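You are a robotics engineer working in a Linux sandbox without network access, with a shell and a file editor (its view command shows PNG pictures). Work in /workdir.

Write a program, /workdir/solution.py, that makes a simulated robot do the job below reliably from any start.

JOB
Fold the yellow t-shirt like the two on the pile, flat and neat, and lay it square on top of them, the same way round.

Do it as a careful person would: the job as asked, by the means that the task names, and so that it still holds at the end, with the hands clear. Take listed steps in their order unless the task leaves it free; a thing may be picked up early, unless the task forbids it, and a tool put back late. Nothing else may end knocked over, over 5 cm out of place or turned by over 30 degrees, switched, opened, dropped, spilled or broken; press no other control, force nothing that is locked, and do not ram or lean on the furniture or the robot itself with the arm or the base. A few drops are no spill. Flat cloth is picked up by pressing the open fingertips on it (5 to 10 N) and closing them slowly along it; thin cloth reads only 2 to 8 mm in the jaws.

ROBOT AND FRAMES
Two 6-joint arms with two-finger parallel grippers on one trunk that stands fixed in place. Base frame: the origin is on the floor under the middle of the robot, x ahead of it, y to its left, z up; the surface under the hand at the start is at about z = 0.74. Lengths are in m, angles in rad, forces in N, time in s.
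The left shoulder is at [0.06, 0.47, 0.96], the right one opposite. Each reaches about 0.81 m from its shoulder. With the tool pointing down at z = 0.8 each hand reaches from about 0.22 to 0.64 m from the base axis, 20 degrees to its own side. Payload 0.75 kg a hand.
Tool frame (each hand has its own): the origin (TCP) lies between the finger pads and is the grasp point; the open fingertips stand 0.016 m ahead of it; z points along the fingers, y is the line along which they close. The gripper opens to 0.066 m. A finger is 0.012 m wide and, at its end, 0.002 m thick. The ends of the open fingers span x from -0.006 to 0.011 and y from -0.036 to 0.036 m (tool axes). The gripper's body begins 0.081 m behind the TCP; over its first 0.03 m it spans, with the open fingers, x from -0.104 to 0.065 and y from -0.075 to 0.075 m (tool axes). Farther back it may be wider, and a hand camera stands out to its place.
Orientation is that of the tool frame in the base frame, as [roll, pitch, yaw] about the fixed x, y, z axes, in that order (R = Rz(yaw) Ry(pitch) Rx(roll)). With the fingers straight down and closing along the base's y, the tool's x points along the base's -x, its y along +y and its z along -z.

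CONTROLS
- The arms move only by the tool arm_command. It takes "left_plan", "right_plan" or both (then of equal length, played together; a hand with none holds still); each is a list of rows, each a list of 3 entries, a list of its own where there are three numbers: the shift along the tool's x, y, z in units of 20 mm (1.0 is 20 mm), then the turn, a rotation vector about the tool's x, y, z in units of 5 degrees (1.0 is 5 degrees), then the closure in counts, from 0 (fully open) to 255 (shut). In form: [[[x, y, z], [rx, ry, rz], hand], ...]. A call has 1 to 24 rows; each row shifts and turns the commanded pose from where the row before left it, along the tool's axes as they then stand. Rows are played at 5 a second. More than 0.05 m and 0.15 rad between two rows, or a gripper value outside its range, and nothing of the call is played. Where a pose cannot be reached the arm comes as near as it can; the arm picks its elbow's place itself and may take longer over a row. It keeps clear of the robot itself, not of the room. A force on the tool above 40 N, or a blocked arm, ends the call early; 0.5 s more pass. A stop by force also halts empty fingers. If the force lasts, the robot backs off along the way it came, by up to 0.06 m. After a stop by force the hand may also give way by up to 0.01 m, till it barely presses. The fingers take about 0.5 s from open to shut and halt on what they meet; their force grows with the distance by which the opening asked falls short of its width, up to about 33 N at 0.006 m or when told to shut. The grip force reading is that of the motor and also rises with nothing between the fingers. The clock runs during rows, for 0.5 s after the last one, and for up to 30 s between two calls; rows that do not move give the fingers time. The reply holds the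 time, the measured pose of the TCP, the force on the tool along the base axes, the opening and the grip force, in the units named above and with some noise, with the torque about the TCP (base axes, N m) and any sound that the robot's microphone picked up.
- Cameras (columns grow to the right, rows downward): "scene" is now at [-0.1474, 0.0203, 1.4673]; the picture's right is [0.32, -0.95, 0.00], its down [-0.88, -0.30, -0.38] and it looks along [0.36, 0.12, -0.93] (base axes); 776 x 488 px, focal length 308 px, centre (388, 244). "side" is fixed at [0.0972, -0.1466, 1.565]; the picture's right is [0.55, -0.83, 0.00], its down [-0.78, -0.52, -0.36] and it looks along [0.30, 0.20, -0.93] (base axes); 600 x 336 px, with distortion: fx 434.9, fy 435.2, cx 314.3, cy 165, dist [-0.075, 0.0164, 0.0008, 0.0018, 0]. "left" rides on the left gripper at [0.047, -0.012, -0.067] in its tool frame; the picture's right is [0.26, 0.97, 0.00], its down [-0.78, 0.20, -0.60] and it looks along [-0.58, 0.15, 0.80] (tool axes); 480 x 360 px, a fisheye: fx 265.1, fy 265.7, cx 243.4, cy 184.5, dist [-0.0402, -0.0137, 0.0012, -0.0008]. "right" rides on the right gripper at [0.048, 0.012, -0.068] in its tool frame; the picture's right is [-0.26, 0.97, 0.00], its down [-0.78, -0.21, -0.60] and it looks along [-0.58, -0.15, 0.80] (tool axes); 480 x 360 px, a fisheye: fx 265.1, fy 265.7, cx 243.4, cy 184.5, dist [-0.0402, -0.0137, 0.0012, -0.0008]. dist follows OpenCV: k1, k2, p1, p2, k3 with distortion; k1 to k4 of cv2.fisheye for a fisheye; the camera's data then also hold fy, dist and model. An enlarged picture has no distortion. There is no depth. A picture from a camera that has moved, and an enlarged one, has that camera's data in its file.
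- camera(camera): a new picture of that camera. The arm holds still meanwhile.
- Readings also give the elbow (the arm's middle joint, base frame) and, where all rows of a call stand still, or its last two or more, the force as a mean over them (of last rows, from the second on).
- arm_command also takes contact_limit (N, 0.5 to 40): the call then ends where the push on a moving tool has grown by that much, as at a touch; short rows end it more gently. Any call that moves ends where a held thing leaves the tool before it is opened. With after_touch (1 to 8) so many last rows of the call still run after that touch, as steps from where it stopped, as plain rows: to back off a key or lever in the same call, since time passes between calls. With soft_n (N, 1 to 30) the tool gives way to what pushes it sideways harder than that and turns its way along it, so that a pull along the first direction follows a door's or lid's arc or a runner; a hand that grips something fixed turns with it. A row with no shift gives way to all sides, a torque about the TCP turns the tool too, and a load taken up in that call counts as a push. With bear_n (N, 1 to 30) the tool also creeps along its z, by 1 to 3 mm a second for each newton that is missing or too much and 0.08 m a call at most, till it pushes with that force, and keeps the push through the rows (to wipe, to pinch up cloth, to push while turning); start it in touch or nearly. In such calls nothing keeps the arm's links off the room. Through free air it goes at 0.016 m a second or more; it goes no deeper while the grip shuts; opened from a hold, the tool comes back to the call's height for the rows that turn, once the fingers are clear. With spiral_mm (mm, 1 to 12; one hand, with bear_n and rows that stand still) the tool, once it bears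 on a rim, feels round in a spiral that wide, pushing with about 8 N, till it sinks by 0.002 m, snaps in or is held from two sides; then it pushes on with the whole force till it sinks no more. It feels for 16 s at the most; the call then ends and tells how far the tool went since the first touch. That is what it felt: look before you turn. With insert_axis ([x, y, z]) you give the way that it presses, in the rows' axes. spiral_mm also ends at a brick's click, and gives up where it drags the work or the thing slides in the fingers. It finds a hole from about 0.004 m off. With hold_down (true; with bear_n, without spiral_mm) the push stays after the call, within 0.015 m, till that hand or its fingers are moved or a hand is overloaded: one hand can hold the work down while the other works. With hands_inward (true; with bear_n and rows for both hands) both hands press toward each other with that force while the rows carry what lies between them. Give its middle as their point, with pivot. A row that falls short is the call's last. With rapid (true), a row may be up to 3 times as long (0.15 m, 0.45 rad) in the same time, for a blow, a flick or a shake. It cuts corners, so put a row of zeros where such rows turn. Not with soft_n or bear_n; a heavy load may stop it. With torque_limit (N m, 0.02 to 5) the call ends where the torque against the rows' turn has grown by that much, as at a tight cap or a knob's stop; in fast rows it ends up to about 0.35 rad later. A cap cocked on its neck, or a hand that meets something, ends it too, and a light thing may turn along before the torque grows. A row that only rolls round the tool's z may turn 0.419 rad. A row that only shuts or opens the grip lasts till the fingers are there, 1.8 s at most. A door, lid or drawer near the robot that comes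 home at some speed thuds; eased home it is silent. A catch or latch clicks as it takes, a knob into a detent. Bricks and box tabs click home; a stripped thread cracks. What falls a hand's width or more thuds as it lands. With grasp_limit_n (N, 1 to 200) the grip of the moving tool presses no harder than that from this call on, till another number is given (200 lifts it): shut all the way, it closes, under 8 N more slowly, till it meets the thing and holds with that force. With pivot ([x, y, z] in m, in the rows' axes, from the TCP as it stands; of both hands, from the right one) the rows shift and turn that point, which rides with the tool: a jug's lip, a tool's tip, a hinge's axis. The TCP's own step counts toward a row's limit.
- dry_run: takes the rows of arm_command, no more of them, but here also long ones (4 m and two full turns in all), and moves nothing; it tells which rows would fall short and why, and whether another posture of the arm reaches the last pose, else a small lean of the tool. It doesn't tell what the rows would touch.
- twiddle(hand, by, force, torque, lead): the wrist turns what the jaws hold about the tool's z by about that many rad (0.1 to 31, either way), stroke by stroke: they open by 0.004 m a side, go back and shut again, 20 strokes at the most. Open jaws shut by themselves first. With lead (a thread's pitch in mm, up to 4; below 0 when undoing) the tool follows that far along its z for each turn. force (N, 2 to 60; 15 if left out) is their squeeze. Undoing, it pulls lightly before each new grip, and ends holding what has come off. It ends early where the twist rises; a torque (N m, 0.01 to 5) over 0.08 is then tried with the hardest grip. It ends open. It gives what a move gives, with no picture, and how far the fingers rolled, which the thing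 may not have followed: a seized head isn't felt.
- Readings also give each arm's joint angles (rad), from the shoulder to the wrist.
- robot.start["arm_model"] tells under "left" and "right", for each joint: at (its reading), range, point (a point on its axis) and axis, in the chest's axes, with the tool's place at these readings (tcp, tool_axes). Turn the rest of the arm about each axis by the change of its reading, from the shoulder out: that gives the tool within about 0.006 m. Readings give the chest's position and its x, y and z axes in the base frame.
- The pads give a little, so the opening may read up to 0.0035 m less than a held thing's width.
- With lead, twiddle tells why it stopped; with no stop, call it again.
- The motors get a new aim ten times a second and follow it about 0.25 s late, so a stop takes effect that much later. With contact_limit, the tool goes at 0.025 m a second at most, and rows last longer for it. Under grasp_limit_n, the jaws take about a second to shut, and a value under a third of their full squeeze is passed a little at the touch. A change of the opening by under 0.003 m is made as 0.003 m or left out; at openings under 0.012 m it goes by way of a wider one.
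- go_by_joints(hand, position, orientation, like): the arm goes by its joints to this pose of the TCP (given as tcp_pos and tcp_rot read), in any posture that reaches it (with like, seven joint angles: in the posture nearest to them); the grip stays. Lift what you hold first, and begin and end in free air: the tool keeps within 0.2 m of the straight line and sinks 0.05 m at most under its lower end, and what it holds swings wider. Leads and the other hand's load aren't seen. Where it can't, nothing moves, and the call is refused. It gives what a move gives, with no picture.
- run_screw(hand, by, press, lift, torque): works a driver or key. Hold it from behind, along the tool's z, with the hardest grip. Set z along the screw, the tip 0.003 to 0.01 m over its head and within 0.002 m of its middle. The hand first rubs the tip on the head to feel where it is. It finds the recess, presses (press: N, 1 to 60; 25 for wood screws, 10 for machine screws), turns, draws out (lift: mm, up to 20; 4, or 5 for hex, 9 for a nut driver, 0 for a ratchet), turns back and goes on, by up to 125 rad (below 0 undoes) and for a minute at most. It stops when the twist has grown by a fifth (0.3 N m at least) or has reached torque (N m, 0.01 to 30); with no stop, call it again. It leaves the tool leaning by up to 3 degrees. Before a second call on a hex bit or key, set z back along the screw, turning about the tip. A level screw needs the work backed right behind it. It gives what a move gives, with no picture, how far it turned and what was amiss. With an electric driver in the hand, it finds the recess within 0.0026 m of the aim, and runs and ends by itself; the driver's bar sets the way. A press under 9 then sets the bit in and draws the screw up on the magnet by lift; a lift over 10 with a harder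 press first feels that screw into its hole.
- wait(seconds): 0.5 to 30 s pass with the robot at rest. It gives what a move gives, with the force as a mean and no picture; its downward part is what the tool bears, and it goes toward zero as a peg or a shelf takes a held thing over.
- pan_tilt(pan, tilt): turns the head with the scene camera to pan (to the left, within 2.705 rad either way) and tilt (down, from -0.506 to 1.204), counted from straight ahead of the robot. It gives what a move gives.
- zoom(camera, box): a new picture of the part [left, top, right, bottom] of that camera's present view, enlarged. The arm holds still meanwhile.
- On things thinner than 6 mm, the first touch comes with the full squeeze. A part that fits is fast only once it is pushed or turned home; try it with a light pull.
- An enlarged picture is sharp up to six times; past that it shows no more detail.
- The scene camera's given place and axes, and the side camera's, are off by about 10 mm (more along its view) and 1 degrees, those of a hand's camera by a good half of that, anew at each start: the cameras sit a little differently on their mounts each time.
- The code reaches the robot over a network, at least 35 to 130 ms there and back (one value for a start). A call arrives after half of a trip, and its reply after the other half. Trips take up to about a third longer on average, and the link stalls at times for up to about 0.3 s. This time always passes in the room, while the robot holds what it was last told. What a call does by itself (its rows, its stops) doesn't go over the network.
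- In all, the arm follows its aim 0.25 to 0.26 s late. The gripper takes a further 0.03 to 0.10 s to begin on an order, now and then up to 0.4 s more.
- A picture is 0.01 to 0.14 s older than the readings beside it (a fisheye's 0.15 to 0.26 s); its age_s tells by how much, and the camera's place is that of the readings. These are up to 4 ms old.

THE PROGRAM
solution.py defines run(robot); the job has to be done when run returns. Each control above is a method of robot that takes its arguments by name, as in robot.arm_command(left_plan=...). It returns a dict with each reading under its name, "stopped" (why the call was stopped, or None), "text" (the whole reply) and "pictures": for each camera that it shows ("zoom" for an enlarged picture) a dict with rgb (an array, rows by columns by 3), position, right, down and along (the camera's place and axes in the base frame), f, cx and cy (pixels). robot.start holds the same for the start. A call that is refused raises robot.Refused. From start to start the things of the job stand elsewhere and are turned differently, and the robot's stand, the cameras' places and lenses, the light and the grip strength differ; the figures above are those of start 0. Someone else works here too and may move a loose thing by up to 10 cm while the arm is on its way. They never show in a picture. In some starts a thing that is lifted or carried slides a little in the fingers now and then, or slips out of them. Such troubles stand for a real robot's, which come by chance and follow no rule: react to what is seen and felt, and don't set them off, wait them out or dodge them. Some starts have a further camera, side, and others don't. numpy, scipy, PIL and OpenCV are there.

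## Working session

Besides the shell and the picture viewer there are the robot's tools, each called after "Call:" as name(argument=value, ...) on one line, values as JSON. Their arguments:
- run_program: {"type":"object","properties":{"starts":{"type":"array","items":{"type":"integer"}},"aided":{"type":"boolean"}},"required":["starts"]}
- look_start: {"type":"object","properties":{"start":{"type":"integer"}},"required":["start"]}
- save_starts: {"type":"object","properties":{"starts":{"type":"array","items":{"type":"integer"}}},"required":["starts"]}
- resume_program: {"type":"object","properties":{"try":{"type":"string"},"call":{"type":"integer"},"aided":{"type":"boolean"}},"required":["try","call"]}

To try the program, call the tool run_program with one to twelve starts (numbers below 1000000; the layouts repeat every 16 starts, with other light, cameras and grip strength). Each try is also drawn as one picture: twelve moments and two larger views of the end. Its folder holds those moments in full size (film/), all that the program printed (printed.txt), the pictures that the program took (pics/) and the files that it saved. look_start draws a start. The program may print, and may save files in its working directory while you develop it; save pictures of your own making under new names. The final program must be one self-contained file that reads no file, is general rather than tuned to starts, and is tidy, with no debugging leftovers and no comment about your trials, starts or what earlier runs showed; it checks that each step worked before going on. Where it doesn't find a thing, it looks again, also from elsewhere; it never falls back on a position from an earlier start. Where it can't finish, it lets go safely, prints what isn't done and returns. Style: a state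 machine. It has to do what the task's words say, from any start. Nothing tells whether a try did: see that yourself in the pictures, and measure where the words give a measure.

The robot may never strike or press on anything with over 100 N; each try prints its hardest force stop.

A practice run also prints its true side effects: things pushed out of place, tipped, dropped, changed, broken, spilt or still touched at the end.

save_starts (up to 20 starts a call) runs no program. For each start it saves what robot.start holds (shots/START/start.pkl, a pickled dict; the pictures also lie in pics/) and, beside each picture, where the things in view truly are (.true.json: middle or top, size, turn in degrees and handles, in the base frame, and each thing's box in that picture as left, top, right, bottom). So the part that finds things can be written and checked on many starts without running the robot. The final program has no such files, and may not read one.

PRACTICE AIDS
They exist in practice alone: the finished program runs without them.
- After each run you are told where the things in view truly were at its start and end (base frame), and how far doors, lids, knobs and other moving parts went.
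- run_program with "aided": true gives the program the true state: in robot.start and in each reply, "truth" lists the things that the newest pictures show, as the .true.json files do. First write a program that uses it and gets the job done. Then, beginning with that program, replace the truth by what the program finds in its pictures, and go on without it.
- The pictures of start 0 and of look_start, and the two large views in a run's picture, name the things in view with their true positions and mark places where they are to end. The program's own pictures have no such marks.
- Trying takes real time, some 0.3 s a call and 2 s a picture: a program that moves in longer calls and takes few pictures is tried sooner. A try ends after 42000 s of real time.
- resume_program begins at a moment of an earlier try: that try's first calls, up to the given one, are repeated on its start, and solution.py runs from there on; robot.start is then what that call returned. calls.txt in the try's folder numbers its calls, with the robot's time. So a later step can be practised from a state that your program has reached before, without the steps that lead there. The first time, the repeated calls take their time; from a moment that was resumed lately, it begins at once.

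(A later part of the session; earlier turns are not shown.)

```bash
cd /workdir; cat dev/src/e_plan.py dev/src/z_debug.py; for f in dev/x_par.py dev/x_var.py dev/x_run.py dev/x_e.py dev/build.py dev/show.sh dev/rows.py dev/pick.py dev/off.py dev/mock.py; do echo "== $f"; cat $f; done
```

```text
# ---------------------------------------------------------------- planning

# The fingers come down width apart along across, with their middle lead beyond the point meet on
# which they shut. The hand may turn by slack from that; roll lowers the finger on the across side.
Grip = namedtuple("Grip", "meet across width lead slack roll")
Posture = namedtuple("Posture", "cost place rot")


def edge_grip(edge, out, depth=0.022, slack=0.9, roll=0.1):
    """One finger stays on the cloth while the other sweeps the edge up against it."""
    width = depth + 0.018
    return Grip(edge - out * depth, out, width, width / 2 * np.cos(roll), slack, roll)


def end_grip(end, out):
    """The fingers come down on both sides of something that sticks out."""
    return Grip(end - out * 0.016, left_of(out), 0.046, 0.006, 0.9, 0.0)


def ridge_grip(middle, across, width, slack):
    """Both fingers come down on the cloth and gather it into a ridge."""
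    return Grip(middle, across, width, 0.006, slack, 0.0)


def postures_for(hand, grip, pile, level):
    """The postures in which a hand can make a grip, best first."""
    turn, flip, pitch = (a.ravel() for a in np.meshgrid(
        np.linspace(-grip.slack, grip.slack, 9), [-1, 1], np.arange(0.1, STEEPEST_PITCH + 0.01, 0.1)))
    across = angle_of(grip.across) + turn
    yaw = across + flip * np.pi / 2
    rot = Rotation.from_euler("ZYX", np.column_stack([yaw, np.pi - pitch, -flip * grip.roll]))
    place = grip.meet + grip.lead * heading(across).T
    tip = np.column_stack([place, np.full(len(place), TABLE_Z + level + grip.width / 2 * np.sin(grip.roll))])
    margin = np.minimum(reach_margin(hand, tip, rot), reach_margin(hand, at(grip.meet, level), rot))
    fingers = [[0, side * grip.width / 2, z] for side in SIDES for z in (0, -0.02)]
    hull = tip[:, None] + np.vstack([HAND_HULL, fingers]) @ rot.as_matrix().transpose(0, 2, 1)
    in_pile = np.minimum(depth_in(pile.corners(0.012), hull), TABLE_Z + PILE_HEIGHT + 0.008 - hull[..., 2])
    away = np.abs(wrap(yaw - azimuth(hand, grip.meet)))
    cost = (turn / grip.slack) ** 2 + 2 * (pitch - 0.3) ** 2 + 0.3 * away + 40 * np.maximum(0.02 - margin, 0)
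    if level < PILE_HEIGHT:
        cost += 150 * np.maximum(in_pile.max(1), 0)
    clear = (depth_in_deck(hull) < 0) & (hull[:, :len(HAND_HULL), 2].min(1) > TABLE_Z + level + 0.008)
    usable = np.flatnonzero((margin > 0.002) & clear & (away < 1.6))
    return [Posture(cost[i], place[i], rot[int(i)]) for i in usable[np.argsort(cost[usable])]]


def cost_of(postures):
    return sum(posture.cost for posture in postures)


def choose_postures(grips, pile, level=0.0):
    """The best postures for grips by one hand or by both; none where they cannot be made."""
    options = [postures_for(hand, grip, pile, level) for hand, grip in grips.items()]
    for choice in sorted(itertools.product(*options), key=cost_of):
        if len(choice) == 1 or hands_gap(*[(at(p.place, level), p.rot) for p in choice]) > 0.012:
            return dict(zip(grips, choice))
    return {}


def sides_for(along):
    """For each hand, the side of a frame with this direction that lies toward it."""
    return dict(zip(HANDS, SIDES if along[0] > 0 else SIDES[::-1]))


class Spots:
    """Ways in which a frame could lie on the table, to be rated together."""

    def __init__(self, table, pile, origins, turns):
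        self.table, self.pile, self.origin = table, pile, np.atleast_2d(origins)
        self.v = heading(np.atleast_1d(turns)).T
        self.sides = sides_for(self.v.mean(0))
        self.cost = 0.03 * np.abs(wrap(np.atleast_1d(turns), np.pi))

    @classmethod
    def everywhere(cls, table, pile, direction):
        turns = direction + np.radians(np.arange(-50, 51, 5))
        x, y, turn = (a.ravel() for a in np.meshgrid(np.arange(0.2, 0.75, 0.01), np.arange(-0.3, 0.4, 0.01), turns))
        return cls(table, pile, np.column_stack([x, y]), turn)

    def world(self, u, v):
        return self.origin + u * self.v[:, ::-1] * [-1, 1] + v * self.v

    def want(self, margin, enough, weight=1.0):
        """A margin costs a little under enough, and much under zero."""
        self.cost += weight * (np.maximum(enough - margin, 0) + 10 * np.maximum(-margin, 0))

    def on_table(self, u, v, inside=0.0, weight=1.0):
        self.want(depth_in(self.table, self.world(u, v)) - inside, 0.02, weight)

    def off_pile(self, points):
        corners = self.pile.corners(0.015)
        self.want(-np.max([depth_in(corners, self.world(u, v)) for u, v in points], 0), 0.02, 2.0)

    def before_deck(self, u, v, room):
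        self.want(self.world(u, v)[:, 0] - DECK_X - room, 0.02)

    def in_reach(self, hands, points, weight=1.0):
        """One of the hands is to reach all the points, each given as (u, v, height)."""
        margins = [[best_margin(hand, self.world(u, v), height) for u, v, height in points] for hand in hands]
        self.want(np.min(margins, 1).max(0) - 0.005, 0.04, weight)

    def pinch_margin(self, hand, u, v, turns, slack):
        """The reach to spare for a pinch in which the fingers point within slack of one of these turns from v."""
        way = self.world(u, v) - SHOULDER[hand][:2]
        margins = []
        for turn, pitch in itertools.product(turns, (0.5, STEEPEST_PITCH)):
            yaw = angle_of(self.v.T) + turn
            yaw += np.clip(wrap(angle_of(way.T) - yaw), -slack, slack)
            wrist = way + WRIST[2] * np.sin(pitch) * heading(yaw).T
            height = TABLE_Z - WRIST[2] * np.cos(pitch) - SHOULDER[hand][2]
            margins.append(wrist_range(height) - np.linalg.norm(wrist, axis=1))
        return np.max(margins, 0) - 0.005

    def best(self):
        index = self.cost.argmin()
        return Frame(self.origin[index], self.v[index])


def strip_spot(table, pile, side, collar_hand, hem_hand):
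    """Where the shirt is to lie with its sides tucked under, its collar away from the robot."""
    spots = Spots.everywhere(table, pile, np.pi)
    for edge in SIDES:
        spots.on_table(edge * (CREASE + 0.02), 0.0, 0.005)
        spots.on_table(edge * CREASE, LENGTH, -0.01)
        spots.off_pile([(edge * (CREASE + 0.04), v) for v in np.linspace(0.0, LENGTH, 8)])
        spots.before_deck(edge * CREASE, LENGTH, 0.065)
    for hand, end in ((collar_hand, -1), (hem_hand, 1)):
        v = CREASE_MIDDLE + end * (CREASE_SPAN / 2 + 0.015)
        spots.in_reach([hand], [(side * u, v, height) for u, height in TUCK + [(LONGEST_PULL, 0.02)]])
    for hand, edge in spots.sides.items():
        spots.want(spots.pinch_margin(hand, edge * 0.06, HALF_LENGTH, [-edge * np.pi / 2], FOLD_SLACK), 0.03)
        spots.off_pile([(edge * (CREASE + 0.06), HALF_LENGTH)])
    return spots.best(), spots.cost.min()


def hem_spot(table, pile, direction):
    """Where the shirt is to lie when it is laid down from its hem."""
    spots = Spots.everywhere(table, pile, direction)
    for hand, side in spots.sides.items():
        spots.on_table(side * SHOULDER_END[0], SHOULDER_END[1], 0.01)
        spots.on_table(side * HALF_WIDTH, LENGTH, 0.015)
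        spots.off_pile([(side * SLEEVE_END[0], SLEEVE_END[1])]
                       + [(side * u, v) for u in (0.05, HALF_WIDTH) for v in np.linspace(0.05, LENGTH, 7)])
        spots.before_deck(side * CREASE, 0.0, 0.06)
        spots.before_deck(side * HALF_WIDTH, LENGTH, 0.07)
        spots.in_reach([hand], [(side * HEM_GRIP, 0.0, 0.39), (side * HEM_GRIP, LENGTH - 0.025, 0.015)])
    return spots.best()


def opening_spot(table, pile, span):
    """Where two hands, span apart, are to end when they lay the shirt away from the robot."""
    spots = Spots.everywhere(table, pile, 0.0)
    spots.cost += 0.3 * np.abs(spots.origin[:, 0] - 0.53)
    for hand, side in spots.sides.items():
        spots.on_table(side * span / 2, 0.0, 0.01)
        spots.on_table(side * HALF_WIDTH, -0.24, 0.0, 0.3)
        spots.off_pile([(side * (span / 2 + 0.04), 0.0)]
                       + [(side * u, v) for u in (0.05, HALF_WIDTH) for v in np.linspace(-0.26, 0.03, 6)])
        spots.before_deck(side * HALF_WIDTH, -0.29, 0.02)
        spots.in_reach([hand], [(side * span / 2, 0.0, 0.02), (side * span / 2, -0.31, 0.3)])
    creases = [np.min([spots.pinch_margin(hand, spots.sides[near] * CREASE, v, [0.0], CREASE_SLACK)
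                       for hand, v in ((far, 0.055), (near, -0.17))], 0) for far, near in (HANDS, HANDS[::-1])]
    spots.want(np.max(creases, 0) - 0.01, 0.03)
    return spots.best()
import time as _time, os as _os, pickle as _pickle
np.set_printoptions(precision=3, suppress=True, linewidth=200)
_t0 = _time.time(); _logf = open('log.txt', 'a'); _shots = []
def log(*a): print(*a, file=_logf, flush=True)
def log_move(arms, rows):
    r = arms.reading
    log(f"  . t={r['time_s']} real={_time.time()-_t0:.0f} n={len(rows)}", *[f"{h[0]}:{arms.measured(h).tip} lag{np.round(arms.lag(h)*1000).astype(int)} F{np.round(r[h+'_ft_force']).astype(int)} o={r[h+'_opening']*1000:.1f}" for h in rows[0]])
def log_truth(reply, tag=''):
    t = [x for x in reply.get('truth') or [] if 'own_corners' in x]
    if t: log('   truth', tag, t[0]['own_corners'], t[0]['neck'], 'open', t[0]['lies_open'], 'top', t[0]['top_z'], 'corners', [c[:2] for c in t[0]['corners']])
    b = [x for x in reply.get('truth') or [] if 'blue' in x['name']]
    if t and b and np.linalg.norm(np.subtract(t[0]['centre'], b[0]['centre'])) < 0.09:
        f = Frame(b[0]['centre'][:2], -heading(np.radians(b[0]['yaw'] + 90)))
        log('   TRUE on pile: corners', (1000 * f.local(t[0]['corners'])).round().tolist(), 'centre', (1000 * f.local(t[0]['centre'])).round(), 'neck', (1000 * f.local(t[0]['neck'])).round(), 'own', (1000 * f.local(t[0]['own_corners'])).round().tolist(), 'top', t[0]['top_z'], 'pile', b[0]['centre'], b[0]['yaw'])
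def keep(rgb, tag='', S=390):
    im = np.ascontiguousarray(rgb[:, :, ::-1]); cv2.imwrite(f'v{len(_shots):02d}_{tag.split(" ")[0]}.jpg', im); k = min(S/im.shape[1], S/im.shape[0])
    im = cv2.resize(im, None, fx=k, fy=k, interpolation=cv2.INTER_AREA)[:S, :S]
    o = np.zeros((S, S, 3), np.uint8); o[:im.shape[0], :im.shape[1]] = im
    cv2.putText(o, f"{len(_shots)} {tag}", (3, 14), 0, .48, (255, 0, 0), 2); _shots.append(o)
    t = _shots + [o*0]*(-len(_shots) % 4)
    cv2.imwrite('mont0.jpg', np.vstack([np.hstack(t[i:i+4]) for i in range(0, len(t), 4)]))
def dump(name, obj): _pickle.dump(obj, open(name + '.pkl', 'wb'))
def start_no():
    import re; return int(re.search(r'start(\d+)', _os.getcwd()).group(1))
class Counted:
    def __init__(s, r, n=0): s.r = r; s.start = r.start; s.n = n; s.last = r.start; s.Refused = getattr(r, 'Refused', Exception)
    def __getattr__(s, k):
        def f(**kw):
            out = getattr(s.r, k)(**kw); s.n += 1; s.last = out; return out
        return f
def show(m, tag=None):
    P = m.shirt.plan; im = P.rgb.copy()
    if m.pile: cv2.polylines(im, [np.round(P.pixel(m.pile.corners())).astype(np.int32)], True, (255, 0, 0), 1)
    keep(im, tag or m.state_name); log_truth(m.robot.last, 'look')
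def checkpoint(m, state):
    m.state_name = state.__name__; n = getattr(m.robot, 'n', 0)
    log(f"STATE {state.__name__} call={n} t={m.arms.reading['time_s']} real={_time.time()-_t0:.0f}")
    def plain(x):
        if isinstance(x, Waypoint): return ('Waypoint', tuple(x))
        if isinstance(x, (Frame, Box, Shirt, Plan, View, Arms)): return (type(x).__name__, {k: plain(v) for k, v in vars(x).items() if k not in ('robot', 'xy')})
        if isinstance(x, dict): return {k: plain(v) for k, v in x.items()}
        return x
    dump(f'ck{n:03d}', {k: plain(v) for k, v in vars(m).items() if k != 'robot'})
def restore(m, path):
    def rich(x):
        if isinstance(x, tuple) and len(x) == 2 and isinstance(x[0], str):
            if x[0] == 'Waypoint': return Waypoint(*x[1])
            o = object.__new__(globals()[x[0]]); vars(o).update(rich(x[1]))
            if x[0] == 'Plan':
                st = (o.count - np.arange(2*o.count))*o.cell; o.xy = np.stack(np.meshgrid(o.centre[0]+st, o.centre[1]+st, indexing='ij'), -1)
            return o
        if isinstance(x, dict): return {k: rich(v) for k, v in x.items()}
        return x
    vars(m).update(rich(_pickle.load(open(path, 'rb')))); m.arms.robot = m.robot
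    return getattr(m, m.state_name, None)

class Still:
    """answers moves with the present reading, to rebuild the commanded pose after a resume"""
    def __init__(s, r): s.r = r
    def arm_command(s, **k): return s.r
def resumed(robot, run, n, ck=None):
    c = Counted(robot, n); m = Folder(c) if 'left_tcp_pos' in robot.start else None
    if m is None: c.start = c.wait(seconds=.5); m = Folder(c)
    reading = c.start; state = restore(m, f'/workdir/runs/{run}/ck{(n if ck is None else ck):03d}.pkl'); m.arms.reading = reading
    return m, state
def go(m, state, stop=()):
    try:
        while state:
            checkpoint(m, state)
            if state.__name__ in stop: break
            state = state()
    except Exception:
        import traceback; log(traceback.format_exc())
== dev/x_par.py
STUDY=False; HALF_LENGTH=.197; SHOULDER_DEPTH=.028; HEM_DEPTH=.018; TAUT=.014; SIDE_DEPTH=.024; FOLD_WIDTH=.05; RIDGE_WIDTH=.042
CREASE_SPAN=.325; CREASE_MIDDLE=.208; HELD_WIDTH=.156; LONGEST_PULL=.115
LAY_OPEN=[(-0.3,0.31),(-0.23,0.25),(0.05,0.125),(0.03,0.085),(-0.035,0.02)]
TUCK=[(0.043,0.34),(0.038,0.30),(-0.105,0.18),(-0.07,0.135),(0.015,0.045),(0.03,0.03)]
STACK=[(-0.115,0.225),(-0.115,0.175),(-0.088,0.148),(0.042,0.05),(0.072,0.028)]
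CREASE_SLACK=.5; FOLD_SLACK=.3
== dev/x_var.py
LIMIT=85
VARIANTS={35:dict(RIDGE_WIDTH=.032),32:dict(RIDGE_WIDTH=.052),24:dict(PRESS=.015)}
== dev/x_run.py
_checkpoint=checkpoint
def checkpoint(m,state):
    _checkpoint(m,state)
    if m.arms.reading['time_s']>LIMIT and state.__name__ in ('open_heap','hang_by_sleeves','hang_by_hem','hang_by_crease'): raise KeyboardInterrupt
def run(robot):
    globals().update(VARIANTS.get(start_no(),{}))
    try: Folder(Counted(robot)).run()
    except BaseException:
        import traceback; log(traceback.format_exc()[-900:])
== dev/x_e.py
STUDY=True
def run(robot):
    m,s=resumed(robot,'015_start9',44)
    go(m,s)
== dev/build.py
"""build.py final | dev [extra.py]  -> solution.py ;  lib -> dev/sol.py"""
import sys,glob,re
mode=sys.argv[1]
parts=[open(f).read() for f in sorted(glob.glob('/workdir/dev/src/[a-y]*.py'))]
src='\n\n'.join(parts)
if mode=='final':
    src=''.join(l for l in src.splitlines(True) if not l.rstrip().endswith('#D'))
else:
    src+='\n\n'+open('/workdir/dev/src/z_debug.py').read()
    for f in sys.argv[2:]: src+='\n\n'+open(f).read()
compile(src,'solution.py','exec')
open('/workdir/dev/sol.py' if mode=='lib' else '/workdir/solution.py','w').write(src)
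== dev/show.sh
#!/bin/bash
# show.sh RUN : short logs of all its starts
for d in /workdir/runs/$1_*; do echo "=== ${d##*/}"; grep -v "^  \. " $d/log.txt | grep -v "pinch left\|pinch right\|truth look\|  option\|  spot" | sed 's/ real=[0-9]*//; s/^STATE /|/; s/  */ /g' | cut -c1-300 | tr '\n' ' ' | sed 's/|assess/\n|assess/g; s/|check_/\n|check_/g; s/|stretch/\n|stretch/g'; echo; done
== dev/rows.py
"""rows.py RUN size tag,tag,... : one row a start, the last picture of each tag ('+tag' = first)"""
import sys,cv2,glob,numpy as np
S=int(sys.argv[2]); R=[]
for d in sorted(sum([glob.glob(f'/workdir/runs/{r}' if '_' in r else f'/workdir/runs/{r}_*') for r in sys.argv[1].split(',')],[])):
    T=[]
    for tag in sys.argv[3].split(','):
        fs=sorted(glob.glob(d+f'/v*_{tag.lstrip("+")}.jpg')); o=np.zeros((S,S,3),np.uint8)
        if fs:
            f=fs[0 if tag[0]=='+' else -1]; im=cv2.imread(f); k=min(S/im.shape[1],S/im.shape[0]); im=cv2.resize(im,None,fx=k,fy=k,interpolation=cv2.INTER_AREA)[:S,:S]; o[:im.shape[0],:im.shape[1]]=im
            cv2.putText(o,d.split('/')[-1].replace('start','')+' '+f.split('/')[-1][1:-4],(3,13),0,.42,(255,0,0),1)
        T.append(o)
    R.append(np.hstack(T))
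cv2.imwrite('/workdir/tmp/a.jpg',np.vstack(R))
== dev/pick.py
"""pick.py cols size run:i,j,k ...  -> tmp/a.jpg"""
import sys,cv2,glob,numpy as np
cols,S=int(sys.argv[1]),int(sys.argv[2]); T=[]
for a in sys.argv[3:]:
    r,ids=a.split(':')
    for d in sorted(glob.glob(f'/workdir/runs/{r}')):
        fs=sorted(glob.glob(d+'/v[0-9]*.jpg'))
        sel=[f for f in fs if any((i.isdigit() and int(i)==int(f.split('/')[-1][1:3])) or (not i.isdigit() and i in f.split('/')[-1]) for i in ids.split(','))]
        for f in sel:
            im=cv2.imread(f); k=min(S/im.shape[1],S/im.shape[0]); im=cv2.resize(im,None,fx=k,fy=k,interpolation=cv2.INTER_AREA)[:S,:S]
            o=np.zeros((S,S,3),np.uint8); o[:im.shape[0],:im.shape[1]]=im
            cv2.putText(o,d.split('/')[-1].replace('start','')+' '+f.split('/')[-1][1:-4],(3,13),0,.42,(255,0,0),1); T.append(o)
T+=[T[0]*0]*(-len(T)%cols)
cv2.imwrite('/workdir/tmp/a.jpg',np.vstack([np.hstack(T[i:i+cols]) for i in range(0,len(T),cols)]))
== dev/off.py
import sys,os; sys.path.insert(0,'/workdir/dev'); os.chdir('/workdir/tmp')
from sol import *
import pickle,json,glob,re
def loadpic(f):
    j=json.load(open(f[:-4]+'.json'))
    j={k:(np.array(v) if isinstance(v,list) else v) for k,v in j.items()}; j['rgb']=cv2.imread(f)[:,:,::-1].copy(); return j
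def zooms(run): return sorted(glob.glob(f'/workdir/runs/{run}/pics/*zoom.png'))
def draw(im,P,xy,c,closed=True): cv2.polylines(im,[np.round(P.pixel(xy)).astype(np.int32)],closed,c,1)
def dots(im,P,xy,c,r=2):
    for p in np.round(P.pixel(np.reshape(xy,(-1,2)))).astype(int): cv2.circle(im,tuple(int(v) for v in p),r,c,-1)
def sheet(T,n,f='a.jpg'):
    h=max(t.shape[0] for t in T); w=max(t.shape[1] for t in T); T=[np.pad(t,((0,h-t.shape[0]),(0,w-t.shape[1]),(0,0))) for t in T]; T+=[T[0]*0]*(-len(T)%n)
    cv2.imwrite('/workdir/tmp/'+f,np.vstack([np.hstack(T[i:i+n]) for i in range(0,len(T),n)]))
def ck(run,n):
    m=object.__new__(Folder); m.robot=None; restore(m,f'/workdir/runs/{run}/ck{n:03d}.pkl'); return m
def cks(run): return [int(f[-7:-4]) for f in sorted(glob.glob(f'/workdir/runs/{run}/ck*.pkl'))]
== dev/mock.py
"""kinematic mock: checks row limits, reach and python errors; the shirt is a polygon set by state"""
import sys; sys.path.insert(0,'/workdir/dev')
from off import *
import sol
HALF=np.array([(.025,.004),(.046,0),(.056,.011),(.14,.048),(.215,.1),(.18,.165),(.145,.165),(.145,.385)]); FOLD=np.array([(.025,.009),(.046,0),(.056,.013),(.086,.03),(.086,.385)])
CORN=np.vstack([HALF[:-1],[(.085,.385)]]); MIRROR=int(os.environ.get('MIRROR',0))
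def shape(a,b): return np.vstack([a,b[::-1]*[-1,1]])
UPS=np.array([(.025,.009),(.046,0),(.056,.013),(.13,.035),(.215,.04),(.19,.11),(.145,.11),(.145,.31)])
CAM=dict(position=np.array([-.119,0,1.493]),right=np.array([0,-1.,0]),down=np.array([-.7513,0,-.66]),along=np.array([.66,0,-.7513]),f=308.,cx=388.,cy=244.)
class Mock:
    Refused=Exception
    def __init__(s,n):
        s.table,s.pile,s.poly=pickle.load(open('layouts.pkl','rb'))[n]; s.h=.004; s.print=None; s.t=0
        s.p={h:np.array([.33,y,1.02]) for h,y in zip(HANDS,(.11,-.15))}; s.R={h:tool_rotation(0) for h in HANDS}; s.o={h:.066 for h in HANDS}; s.start=s.reply(); s.worst=1; s.gap=1; s.hit={}
    def reply(s,**k):
        r=dict(stopped=None,text='',time_s=round(s.t,1),**k)
        for h in HANDS: r.update({h+'_tcp_pos':s.p[h].copy(),h+'_tcp_rot':s.R[h].as_euler('xyz'),h+'_opening':max(s.o[h],.003),h+'_ft_force':[0,0,0]})
        return r
    def pan_tilt(s,**k): return s.reply()
    def wait(s,seconds): return s.reply()
    def arm_command(s,**k):
        plans={h:k[h+'_plan'] for h in HANDS if h+'_plan' in k}; n=len(list(plans.values())[0]); assert n<=24 and all(len(p)==n for p in plans.values()); s.t+=.2*n+.6; m=3 if k.get('rapid') else 1
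        for i in range(n):
            for h,p in plans.items():
                d,w,g=p[i]; assert np.linalg.norm(d)*.02<=.05*m and np.linalg.norm(w)*np.radians(5)<=.15*m and 0<=g<=255,(d,w,g)
                s.p[h]=s.p[h]+s.R[h].apply(d)*.02; s.R[h]=s.R[h]*Rotation.from_rotvec(np.array(w)*np.radians(5)); s.o[h]=.066*(1-g/255)
                s.worst=min(s.worst,reach_margin(h,s.tip(h),s.R[h]))
                H=hand_points(s.tip(h),s.R[h]); box=Box(s.pile,[1,0]).corners()
                for name,d in(('deck',np.minimum(DECK_X-H[:,0],DECK_Z-H[:,2]).max()),('table',(TABLE_Z-H[:,2]).max()),('pile',np.minimum(depth_in(box,H),TABLE_Z+.045-H[:,2]).max())):
                    if d>0: s.hit[name,s.state,h]=round(max(s.hit.get((name,s.state,h),0),d),3)
            s.gap=min(s.gap,hands_gap(*[(s.tip(h),s.R[h]) for h in HANDS]))
        return s.reply()
    def tip(s,h): return s.p[h]+s.R[h].apply(FINGERTIP)
    def render(s,c):
        c=dict(c,rgb=np.full((488,776,3),(70,50,45),np.uint8)); v=View(c)
        def fill(P,col): cv2.fillPoly(c['rgb'],[np.round(v.pixel(P)*16).astype(np.int32)],col,cv2.LINE_AA,4)
        fill([at(p,0) for p in s.table],(200,155,110)); fill([at(p,.03) for p in s.pile],(90,125,175)); fill([at(p,s.h) for p in s.poly],(215,180,55))
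        if s.print is not None: fill([at(s.print+.02*heading(a),s.h) for a in range(6)],(50,60,130))
        for h in HANDS:
            if s.o[h]<.001 and s.state=='survey': fill(s.tip(h)+s.R[h].apply([[0,0,0],[0,.04,-.07],[0,-.04,-.07]]),(40,40,40))
        return c
    def camera(s,camera): return s.reply(pictures={'scene':s.render(CAM)})
    def zoom(s,camera,box):
        k=min(776/(box[2]-box[0]),488/(box[3]-box[1])); return s.reply(pictures={'zoom':s.render(dict(CAM,f=308*k,cx=388+(388-(box[0]+box[2])/2)*k,cy=244+(244-(box[1]+box[3])/2)*k))})
def play(n):
    sol.TAUT=-1
    r=Mock(n); r.state=None; seq=[]
    def ck(m,state):
        prev,new=r.state,state.__name__; r.state=m.state_name=new; seq.append(new); log('STATE',new,r.t)
        if new=='recover': raise StopIteration
        if new=='tuck_sides': m.span=.35
        if prev=='lay_open':
            f=Frame(m.spot.world([0,.06]),-m.spot.v); H=HALF.copy(); H[-1,1]=.27
            if MIRROR: f=hem_spot(m.table,m.pile,0.); H=HALF
            r.poly=f.world(shape(H,H)); r.print=f.world([0,.08])
        if prev=='stretch_crease': r.f=m.spot; r.poly=r.f.world(shape(FOLD,FOLD)); r.print=r.f.world([0,.08])
        if prev=='lay_on_pile': r.poly=r.pile; r.h=.05; r.print=None
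    sol.checkpoint=ck; c=Counted(r)
    try: Folder(c).run()
    except StopIteration: pass
    print(n,f't={r.t:.0f} reach {r.worst:.4f} gap {r.gap:.3f}',' '.join(x[:6] for x in seq[5:]),r.hit, np.round(getattr(r,'f',Frame([0,0],[1,0])).origin,2),np.round(getattr(r,'f',Frame([0,0],[1,0])).v,2))
if __name__=='__main__':
    sol.keep=lambda *a,**k:None
    Folder.see_hanging=lambda m:type('S',(),{'shows_print':MIRROR})
    for a in sys.argv[1:]:
        if '=' in a: k,v=a.split('='); setattr(sol,k,eval(v) if v[0] in 'TF0123456789.' else v)
        else: open('log.txt','a').write(f'=== {a}\n'); play(int(a))
```

```bash
cd /workdir; cat dev/src/f_machine.py
```

```text
# ---------------------------------------------------------------- the job

PARKED = {"left": Waypoint(at([0.24, 0.5], 0.27), tool_rotation(-0.7, 0.3)),
          "right": Waypoint(at([0.24, -0.5], 0.27), tool_rotation(0.7, 0.3))}
PRESS = 0.011
CLOSING_ROWS = 5
SLEEVE_SPAN = 0.39


def letting_go(tip, way, sweep=0.025, opening=0.022):
    """Waypoints that open the fingers a little, stroke the pinched edge flat along way, and rise."""
    return [Waypoint(tip + np.r_[way * sweep * share, rise], None, opening)
            for share, rise in ((0.15, 0.0), (0.45, 0.0), (0.8, 0.0), (1.0, 0.01), (1.0, 0.04), (1.0, 0.08))]


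class Folder:
    """The state machine: each state is a method that returns the next one."""

    def __init__(self, robot):
        self.robot = robot
        self.arms = Arms(robot)
        self.correction = np.zeros(6)
        self.overview = self.table = self.pile = self.shirt = self.frame = None

    # ------------------------------------------------------------ looking

    def zoom(self, corners):
        """An enlarged picture that holds these points."""
        view = View(self.overview, self.correction)
        pixels = view.pixel(corners)
        limit = np.array(view.rgb.shape[1::-1]) - 1
        box = np.r_[np.clip(pixels.min(0), 0, limit - 20), np.clip(pixels.max(0), 20, limit)]
        picture = self.robot.zoom(camera="scene", box=[int(edge) for edge in box])["pictures"]["zoom"]
        return View(picture, self.correction)

    def zoom_on(self, centre, half, height=0.0):
        return self.zoom([at(centre + half * np.array([i, j]), height) for i in (-1, 1) for j in (-1, 1)])

    def zoom_on_table(self):
        return self.zoom([at([x, y], 0.0) for x, y in ((0.35, 0.66), (0.35, -0.66), (0.12, 0.0), (1.0, 0.0))])

    def park(self, hands=HANDS, opening=0.032):
        routes = {}
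        for hand in hands:
            tip = self.arms.aim[hand].tip
            routes[hand] = [Waypoint(at(tip, max(tip[2] - TABLE_Z, 0.1))), PARKED[hand]._replace(opening=opening)]
        self.arms.move(routes)

    def see_pile(self, wide):
        rough = find_pile(wide, [0.5, 0.0], 0.65, 0.003)
        pile = rough and find_pile(self.zoom_on(rough.frame.origin, 0.16, 0.03), rough.frame.origin, 0.17, 0.00125)
        if not pile:
            raise StepFailed("the pile is not in view")
        self.pile = pile

    def look(self, height=0.004):
        """Takes the hands out of the way and finds the shirt anew."""
        self.park()
        wide = self.zoom_on_table()
        outline = Shirt(Plan(wide, [0.5, 0.0], 0.65, 0.004, height)).outline
        centre, half = (outline.min(0) + outline.max(0)) / 2, np.ptp(outline, axis=0).max() / 2 + 0.05
        self.shirt = Shirt(Plan(self.zoom_on(centre, half - 0.02, height), centre, half, 0.00125, height))
        show(self)  #D
        return wide

    # ------------------------------------------------------------ handling

    def pinch(self, grips, level=0.0):
        """Pinches up the cloth on the table or on the pile, and returns where the fingers met."""
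        chosen = choose_postures(grips, self.pile, level)
        if not chosen:
            raise StepFailed("the shirt lies out of reach")
        log("   pinch", *[f"{h} meet {grips[h].meet} place {p.place} cost {p.cost:.2f} fingers {p.rot.apply(UP)} y {p.rot.apply([0, 1, 0])}" for h, p in chosen.items()])  #D
        self.arms.move({hand: [Waypoint(at(place, level + 0.09), rot, grips[hand].width),
                               Waypoint(at(place, level + 0.045), rot)] for hand, (_, place, rot) in chosen.items()})
        old = self.shirt.plan
        view = self.zoom_on(old.centre, old.count * old.cell)
        if self.shirt.has_moved(Plan(view, old.centre, old.count * old.cell, 0.002, level + 0.004)):
            raise StepFailed("the shirt was moved")
        drift = {hand: 0.7 * self.arms.lag(hand)[:2] for hand in grips}
        tipped = {hand: grip.width / 2 * np.sin(grip.roll) for hand, grip in grips.items()}
        self.arms.move({hand: [Waypoint(at(chosen[hand].place - drift[hand], level + tipped[hand] + rise))
                               for rise in (0.016, 0.005, -0.002)] for hand in grips})
        routes = {}
        for hand, grip in grips.items():
            start = self.arms.aim[hand].tip
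            low = self.arms.measured(hand).tip[2] - PRESS
            routes[hand] = [Waypoint(np.r_[start[:2], low])] * 3
            for share in np.linspace(0, 1, CLOSING_ROWS + 1)[1:]:
                xy = start[:2] + (grip.meet - chosen[hand].place) * share
                routes[hand].append(Waypoint(np.r_[xy, low + (0.003 - tipped[hand]) * share], None, grip.width * (1 - share)))
            routes[hand].append(Waypoint(at(xy, level + 0.03), None, 0.0))
        if STUDY: self.arms.move({h: r[:1] for h, r in routes.items()}); [keep(self.robot.camera(camera=h)["pictures"][h]["rgb"], "down") for h in grips]; routes = {h: r[3:] for h, r in routes.items()}  #D
        try:
            self.arms.move(routes)
        except StepFailed:
            self.arms.move({hand: [Waypoint(self.arms.aim[hand].tip + 0.002 * UP, None, 0.0), route[-1]]
                            for hand, route in routes.items()})
        if STUDY: [keep(self.robot.camera(camera=h)["pictures"][h]["rgb"], "shut") for h in grips]  #D
        self.check_hold(grips)
        return {hand: grip.meet for hand, grip in grips.items()}

    def check_hold(self, hands):
        for hand in hands:
            if self.arms.measured(hand).opening < 0.0006:
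                raise StepFailed(f"the {hand} hand holds no cloth")

    def carry(self, frame, span, path, slope=0.0):
        """Both hands, span apart across a frame's axis, go through (v, height) along it."""
        routes = {}
        for (hand, side), own in zip(sides_for(frame.v).items(), SIDES):
            rot = tool_rotation(angle_of(-side * frame.u) + own * 0.17, 0.35)
            routes[hand] = [Waypoint(at(frame.world([side * span / 2, v]), height + own * slope), rot) for v, height in path]
        self.arms.move(routes)
        self.check_hold(HANDS)

    def stretch(self, spot, v, span):
        """Draws the hands apart till the shirt is taut between them, and returns how far apart they are."""
        for span in np.r_[np.arange(span, SLEEVE_SPAN - 0.01, 0.03), SLEEVE_SPAN]:
            self.carry(spot, span, [(v, 0.34)])
            if self.arms.span() < span - 0.024:
                return self.arms.span() + 0.01
        return span

    def lift(self, hands, height):
        self.arms.move({hand: [Waypoint(at(self.arms.aim[hand].tip, height))] for hand in hands})

    def let_go(self, ways):
        self.arms.move({hand: letting_go(self.arms.aim[hand].tip, way) for hand, way in ways.items()})

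    def for_both(self, grips):
        """Two grips, each given to the hand that is better placed for it."""
        choices = [dict(zip(HANDS, order)) for order in (grips, grips[::-1])]
        choices = [c for c in choices if (c["left"].meet - c["right"].meet)[1] > -0.03]
        rated = [(choose_postures(choice, self.pile), choice) for choice in choices]
        rated = [(cost_of(postures.values()), choice) for postures, choice in rated if postures]
        if not rated:
            raise StepFailed("the shirt lies out of reach")
        return min(rated, key=lambda item: item[0])[1]

    def see_hanging(self):
        """The shirt as it hangs, drawn on the level of the hands."""
        tips = np.array([self.arms.measured(hand).tip for hand in HANDS])
        middle, across = tips.mean(0), unit(tips[0] - tips[1]) * 0.3
        view = self.zoom([middle + across, middle - across, middle + 0.08 * UP, middle - 0.42 * UP])
        keep(view.rgb, "hang"); self.hangs = getattr(self, "hangs", []) + [(view.picture, tips)]  #D
        return Shirt(Plan(view, middle[:2] - [0.08, 0.0], 0.32, 0.002, middle[2] - TABLE_Z))

    # ------------------------------------------------------------ states

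    def sight_fingertips(self, wide, clearance, x, half):
        """Shows both shut hands to the camera against bare table, near x and half to each side."""
        middles = np.array([[x + dx, y] for dx in np.arange(0, 0.11, 0.02) for y in (0.03, 0.07, -0.02, -0.07, -0.12)])
        tips = np.array([[at(middle + [0, side * half], 0.12) for side in SIDES] for middle in middles])
        bare = np.minimum(clearance(wide.place(wide.pixel(tips), 0.0)).min(1), 0.06)
        reach = np.min([best_margin(hand, tips[:, i, :2], 0.0) for i, hand in enumerate(HANDS)], 0)
        tips = tips[(bare + np.minimum(reach - 0.02, 0) * 10).argmax()]
        self.arms.move({hand: [Waypoint(tip, tool_rotation(-side * 1.25, 0.6), 0.0)] for hand, side, tip in zip(HANDS, SIDES, tips)})
        view = self.zoom_on(tips.mean(0)[:2], half + 0.1, 0.12)
        pixels = {hand: find_fingertip(view, self.arms.measured(hand)) for hand in HANDS}
        return [(hand, self.arms.measured(hand).tip, view.picture, pixel) for hand, pixel in pixels.items() if pixel is not None]

    def survey(self):
        """Finds the table, then sets the camera right by where it sees the fingertips."""
        self.robot.pan_tilt(pan=0.0, tilt=HEAD_TILT)
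        self.park(opening=0.0)
        self.overview = self.robot.camera(camera="scene")["pictures"]["scene"]
        wide = self.zoom_on_table()
        plan = Plan(wide, [0.5, 0.0], 0.65, 0.004, 0.0)
        table = find_table(plan)
        if table is None:
            raise StepFailed("the table is not in view")
        room = plan.cell * ndimage.distance_transform_edt(plan.fill(table) & (yellow_mask(plan) + blue_mask(plan) == 0))
        sightings = []
        for x, half in ((0.52, 0.11), (0.36, 0.13), (0.45, 0.09), (0.3, 0.1)):
            sightings += self.sight_fingertips(wide, lambda xy: plan.read(room, xy), x, half)
            solution = solve_camera(sightings)
            if solution:
                self.correction, offsets = solution
                self.arms.shift_readings(offsets)
                self.table = View(wide.picture, self.correction).place(wide.pixel([at(corner, 0.0) for corner in table]), 0.0)
                return self.assess
        raise StepFailed("the fingertips were not seen clearly")

    def assess(self):
        """Chooses the next step by how the shirt lies."""
        self.see_pile(self.look())
        hem = self.shirt.match(HEM_PATTERN)
        log(f"   hem {hem.score:.2f} area {self.shirt.area:.3f} print", self.shirt.shows_print, "frame", hem.frame.origin, hem.frame.v)  #D
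        if hem.score > 0.7 and self.shirt.area > 0.06:
            collar = self.shirt.collar(hem.frame)
            log(f"   collar {collar.score:.4f} at", hem.frame.local(collar.frame.origin), collar.frame.v)  #D
            self.frame, self.collar = hem.frame, collar.frame
            return self.hang_by_crease if collar.score > 0.005 and self.shirt.shows_print else self.hang_by_hem
        self.frame, score = self.shirt.match(UPPER_PATTERN)
        log(f"   upper {score:.2f}")  #D
        return self.hang_by_sleeves if score > 0.53 and self.shirt.area > 0.05 else self.open_heap

    def open_heap(self):
        """Takes the shirt by its two far ends."""
        self.pinch(self.for_both([end_grip(*end) for end in self.shirt.far_ends()]))
        return self.spread

    def hang_by_sleeves(self):
        """Takes the shirt by the ends of its sleeves."""
        ends = [self.shirt.sleeve_end(self.frame, side) for side in SIDES]
        self.pinch(self.for_both([edge_grip(end, self.shirt.way_out(end)) for end in ends]))
        return self.spread

    def spread(self):
        """Lets the shirt hang between the hands till it has fallen open, and lays it down away from the robot."""
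        spot = opening_spot(self.table, self.pile, SLEEVE_SPAN)
        log("   spot", spot.origin, spot.v)  #D
        span = np.clip(np.linalg.norm(self.arms.aim["left"].tip - self.arms.aim["right"].tip), 0.24, SLEEVE_SPAN)
        self.lift(HANDS, 0.13)
        self.carry(spot, span, [(-0.25, 0.3)])
        for slope in (0.13, -0.13, None):
            span = self.stretch(spot, -0.25, span)
            self.see_hanging()  #D
            if span > SLEEVE_SPAN - 0.035 or slope is None:
                break
            self.carry(spot, 0.16, [(-0.2, 0.36)])
            self.carry(spot, 0.16, [(-0.2, 0.36)] + [(-0.15, 0.39), (-0.24, 0.33)] * 3, slope * 0.7)
            span = 0.24
        self.spot, self.span = spot, span
        return self.lay_open

    def lay_open(self):
        """Lays the body down away from the robot, then draws back, which turns the collar out from under it."""
        spot = self.spot
        self.carry(spot, self.span, LAY_OPEN)
        self.let_go({"left": spot.u, "right": -spot.u})
        return self.assess

    def hang_by_hem(self):
        """Hangs the shirt from the corners of its hem and lays it down on its back."""
        frame = self.frame
        held = self.pinch(self.for_both([edge_grip(frame.world([side * HEM_GRIP, LENGTH]), frame.v) for side in SIDES]))
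        span = np.linalg.norm(held["left"] - held["right"]) + 0.004
        self.lift(HANDS, 0.1)
        spot = hem_spot(self.table, self.pile, 0.0)
        self.carry(spot, span, [(0.06, 0.3), (0.08, 0.43)])
        if not self.see_hanging().shows_print:
            spot = hem_spot(self.table, self.pile, np.pi)
        log("   spot", spot.origin, spot.v, span)  #D
        end = LENGTH - 0.02
        self.carry(spot, span, [(-0.02, 0.41), (-0.02, 0.38), (0.035, 0.33), (end - 0.03, 0.04), (end, 0.015)])
        self.let_go({hand: spot.v for hand in HANDS})
        return self.assess

    def crease_grips(self, side, collar_hand, hem_hand):
        shoulder = self.collar.world([side * CREASE, self.shirt.end_edge(self.collar, -1, side * CREASE) + SHOULDER_DEPTH])
        hem = self.frame.world([side * CREASE, self.shirt.end_edge(self.frame, 1, side * CREASE) - HEM_DEPTH])
        return {collar_hand: ridge_grip(shoulder, -side * self.frame.u, RIDGE_WIDTH, CREASE_SLACK),
                hem_hand: ridge_grip(hem, -side * self.frame.u, RIDGE_WIDTH, CREASE_SLACK)}

    def hang_by_crease(self):
        """Takes the shirt at both ends of the line along which one side is to be folded under."""
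        options = []
        for side, hands in itertools.product(SIDES, (HANDS, HANDS[::-1])):
            grips = self.crease_grips(side, *hands)
            postures = choose_postures(grips, self.pile)
            if postures and (grips["left"].meet - grips["right"].meet)[1] > -0.1:
                spot, cost = strip_spot(self.table, self.pile, side, *hands)
                log("   option", side, hands[0], f"{cost_of(postures.values()):.2f} {cost:.2f}", spot.origin, spot.v)  #D
                options.append((cost_of(postures.values()) + 10 * cost, side, grips, spot))
        if not options:
            raise StepFailed("the shirt lies out of reach")
        _, self.side, grips, self.spot = min(options, key=lambda option: option[0])
        self.pinch(grips)
        turn = Rotation.from_rotvec(UP * wrap(angle_of(self.spot.v) - angle_of(self.frame.v)))
        self.rots = {hand: turn * self.arms.aim[hand].rot for hand in grips}
        self.span, self.early = CREASE_SPAN, np.zeros(2)
        return self.stretch_crease

    def along_crease(self, path, speed=0.24):
        """The hands at the crease's ends go through (u, height); u is given for both or for each, toward their side."""
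        routes = {}
        for i, (hand, end) in enumerate(zip(self.rots, (-1, 1))):
            v = CREASE_MIDDLE + end * self.span / 2
            routes[hand] = [Waypoint(at(self.spot.world([self.side * np.broadcast_to(u, 2)[i], v]), height), self.rots[hand])
                            for u, height in path]
        self.arms.move(routes, speed)
        self.check_hold(HANDS)

    def stretch_crease(self):
        """Lets the shirt hang from the crease and draws that taut."""
        self.lift(HANDS, 0.08)
        self.along_crease([(0.04, 0.2), TUCK[0]])
        while self.arms.span() > self.span - TAUT and self.span < LENGTH - 0.02:
            self.span += 0.014
            self.along_crease(TUCK[:1])
        log("   span", self.arms.span(), "asked", self.span)  #D
        keep(self.zoom_on(self.spot.world([0, .2]), .2, .2).rgb, "crease")  #D
        return self.tuck_sides

    def held_widths(self):
        """How far the fold on the strip's other side lies from each of the hands that hold the crease."""
        centre = self.spot.world([0.0, LENGTH / 2])
        plan = Plan(self.zoom_on(centre, 0.22), centre, 0.26, 0.002, 0.006)
        tips = self.spot.local([self.arms.measured(hand).tip for hand in self.rots])
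        fold = far_fold(plan, self.spot, -self.side, tips[:, 1])
        keep(plan.rgb, "held"); log("   held", tips[:, 0], fold, self.side * (tips[:, 0] - fold))  #D
        return self.side * (tips[:, 0] - fold)

    def tuck_sides(self):
        """Lays the far side down and the body over it, and draws the crease out till the strip has its width."""
        self.along_crease([(u + self.early, height) for u, height in TUCK[:3]] + TUCK[3:], 0.18)
        reached, height = np.full(2, TUCK[-1][0]), TUCK[-1][1]
        for _ in range(4):
            missing = HELD_WIDTH - self.held_widths()
            if missing.max() < 0.005 or reached.max() >= LONGEST_PULL:
                break
            reached = np.minimum(reached + 1.6 * np.maximum(missing, 0), LONGEST_PULL)
            self.along_crease([(reached, height)], 0.1)
        self.along_crease([(reached, 0.02)])
        self.let_go({hand: end * self.spot.v for hand, end in zip(self.rots, (-1, 1))})
        return self.check_strip

    def check_strip(self):
        self.see_pile(self.look(0.008))
        box = Box(self.shirt.outline, self.spot.v)
        self.frame = Frame(box.frame.world([0.0, box.frame.local(box.outline)[:, 1].min()]), box.frame.v)
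        log("   strip", box.size, self.frame.origin, self.frame.v, "ends", *[f"{self.shirt.end_edge(self.frame, e, 0.0):.3f}" for e in (-1, 1)])  #D
        for side in SIDES: log("   edge", side, (1000 * self.shirt.side_edge(self.frame, side, 0.04, 0.37)[::3]).round())  #D
        return self.take_strip

    def take_strip(self):
        """Takes the strip by both sides at half its length."""
        frame, grips = self.frame, {}
        for hand, side in sides_for(frame.v).items():
            edge = self.shirt.side_edge(frame, side, HALF_LENGTH - 0.01, HALF_LENGTH + 0.01).mean()
            grips[hand] = ridge_grip(frame.world([side * (edge - SIDE_DEPTH), HALF_LENGTH]), frame.v, FOLD_WIDTH, FOLD_SLACK)
        held = self.pinch(grips)
        self.span = np.linalg.norm(held["left"] - held["right"]) + 0.012
        return self.lay_on_pile

    def lay_on_pile(self):
        """Lifts the strip, so that it hangs folded in half, and lays it on the pile, collar first."""
        pile = self.pile.frame
        turn = Rotation.from_rotvec(UP * wrap(angle_of(pile.v) - angle_of(self.frame.v)))
        rots = {hand: turn * self.arms.aim[hand].rot for hand in HANDS}
        laying = {hand: [Waypoint(at(pile.world([side * self.span / 2, v]), PILE_HEIGHT + height), rots[hand]) for v, height in STACK]
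                  for hand, side in sides_for(pile.v).items()}
        self.lift(HANDS, 0.27)
        keep(self.zoom_on(self.frame.world([0, .2]), 0.14, 0.17).rgb, "packet")  #D
        self.arms.move({hand: route[:1] for hand, route in laying.items()})
        keep(self.zoom_on(pile.origin, 0.16, 0.15).rgb, "over")  #D
        self.check_hold(HANDS)
        self.arms.move({hand: route[1:] for hand, route in laying.items()}, 0.15)
        keep(self.zoom_on(pile.origin, 0.15, 0.06).rgb, "laid")  #D
        self.arms.move({hand: letting_go(self.arms.aim[hand].tip, side * pile.u, 0.045, 0.03) for hand, side in sides_for(pile.v).items()})
        return self.check_pile

    def check_pile(self):
        self.look(PILE_HEIGHT + PACKET_HEIGHT / 2)
        box = Box(true_outline(self.shirt.plan, self.shirt.outline, PACKET_HEIGHT), self.pile.frame.v)
        points = self.pile.frame.local(box.outline)
        log("   result size", box.size, "off", self.pile.frame.local(box.frame.origin), "turn", np.degrees(wrap(angle_of(box.frame.v) - angle_of(self.pile.frame.v))), points.min(0), points.max(0), "pile", self.pile.size)  #D
        return None

    def recover(self):
        """Lays down what a hand still holds, drawing it out over the table, and lets go."""
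        holding = [hand for hand in HANDS if self.arms.aim[hand].opening < 0.003 and self.arms.measured(hand).opening > 0.0006]
        for hand in HANDS:
            if hand not in holding:
                self.arms.move({hand: [Waypoint(None, None, 0.032)]})
                self.park([hand])
        if holding:
            self.arms.move({hand: [Waypoint(at(self.arms.aim[hand].tip, 0.04)), Waypoint(None, None, 0.032)] for hand in holding})
        return self.assess if self.table is not None else self.survey

    def run(self, state=None):
        state, failures = state or self.survey, 0
        for _ in range(30):
            try:
                checkpoint(self, state)  #D
                state = state()
            except StepFailed as failure:
                log("   FAILED", failure)  #D
                failures += 1
                state = self.recover if failures < 4 else None
            if state is None:
                return


def run(robot):
    Folder(robot).run()
```

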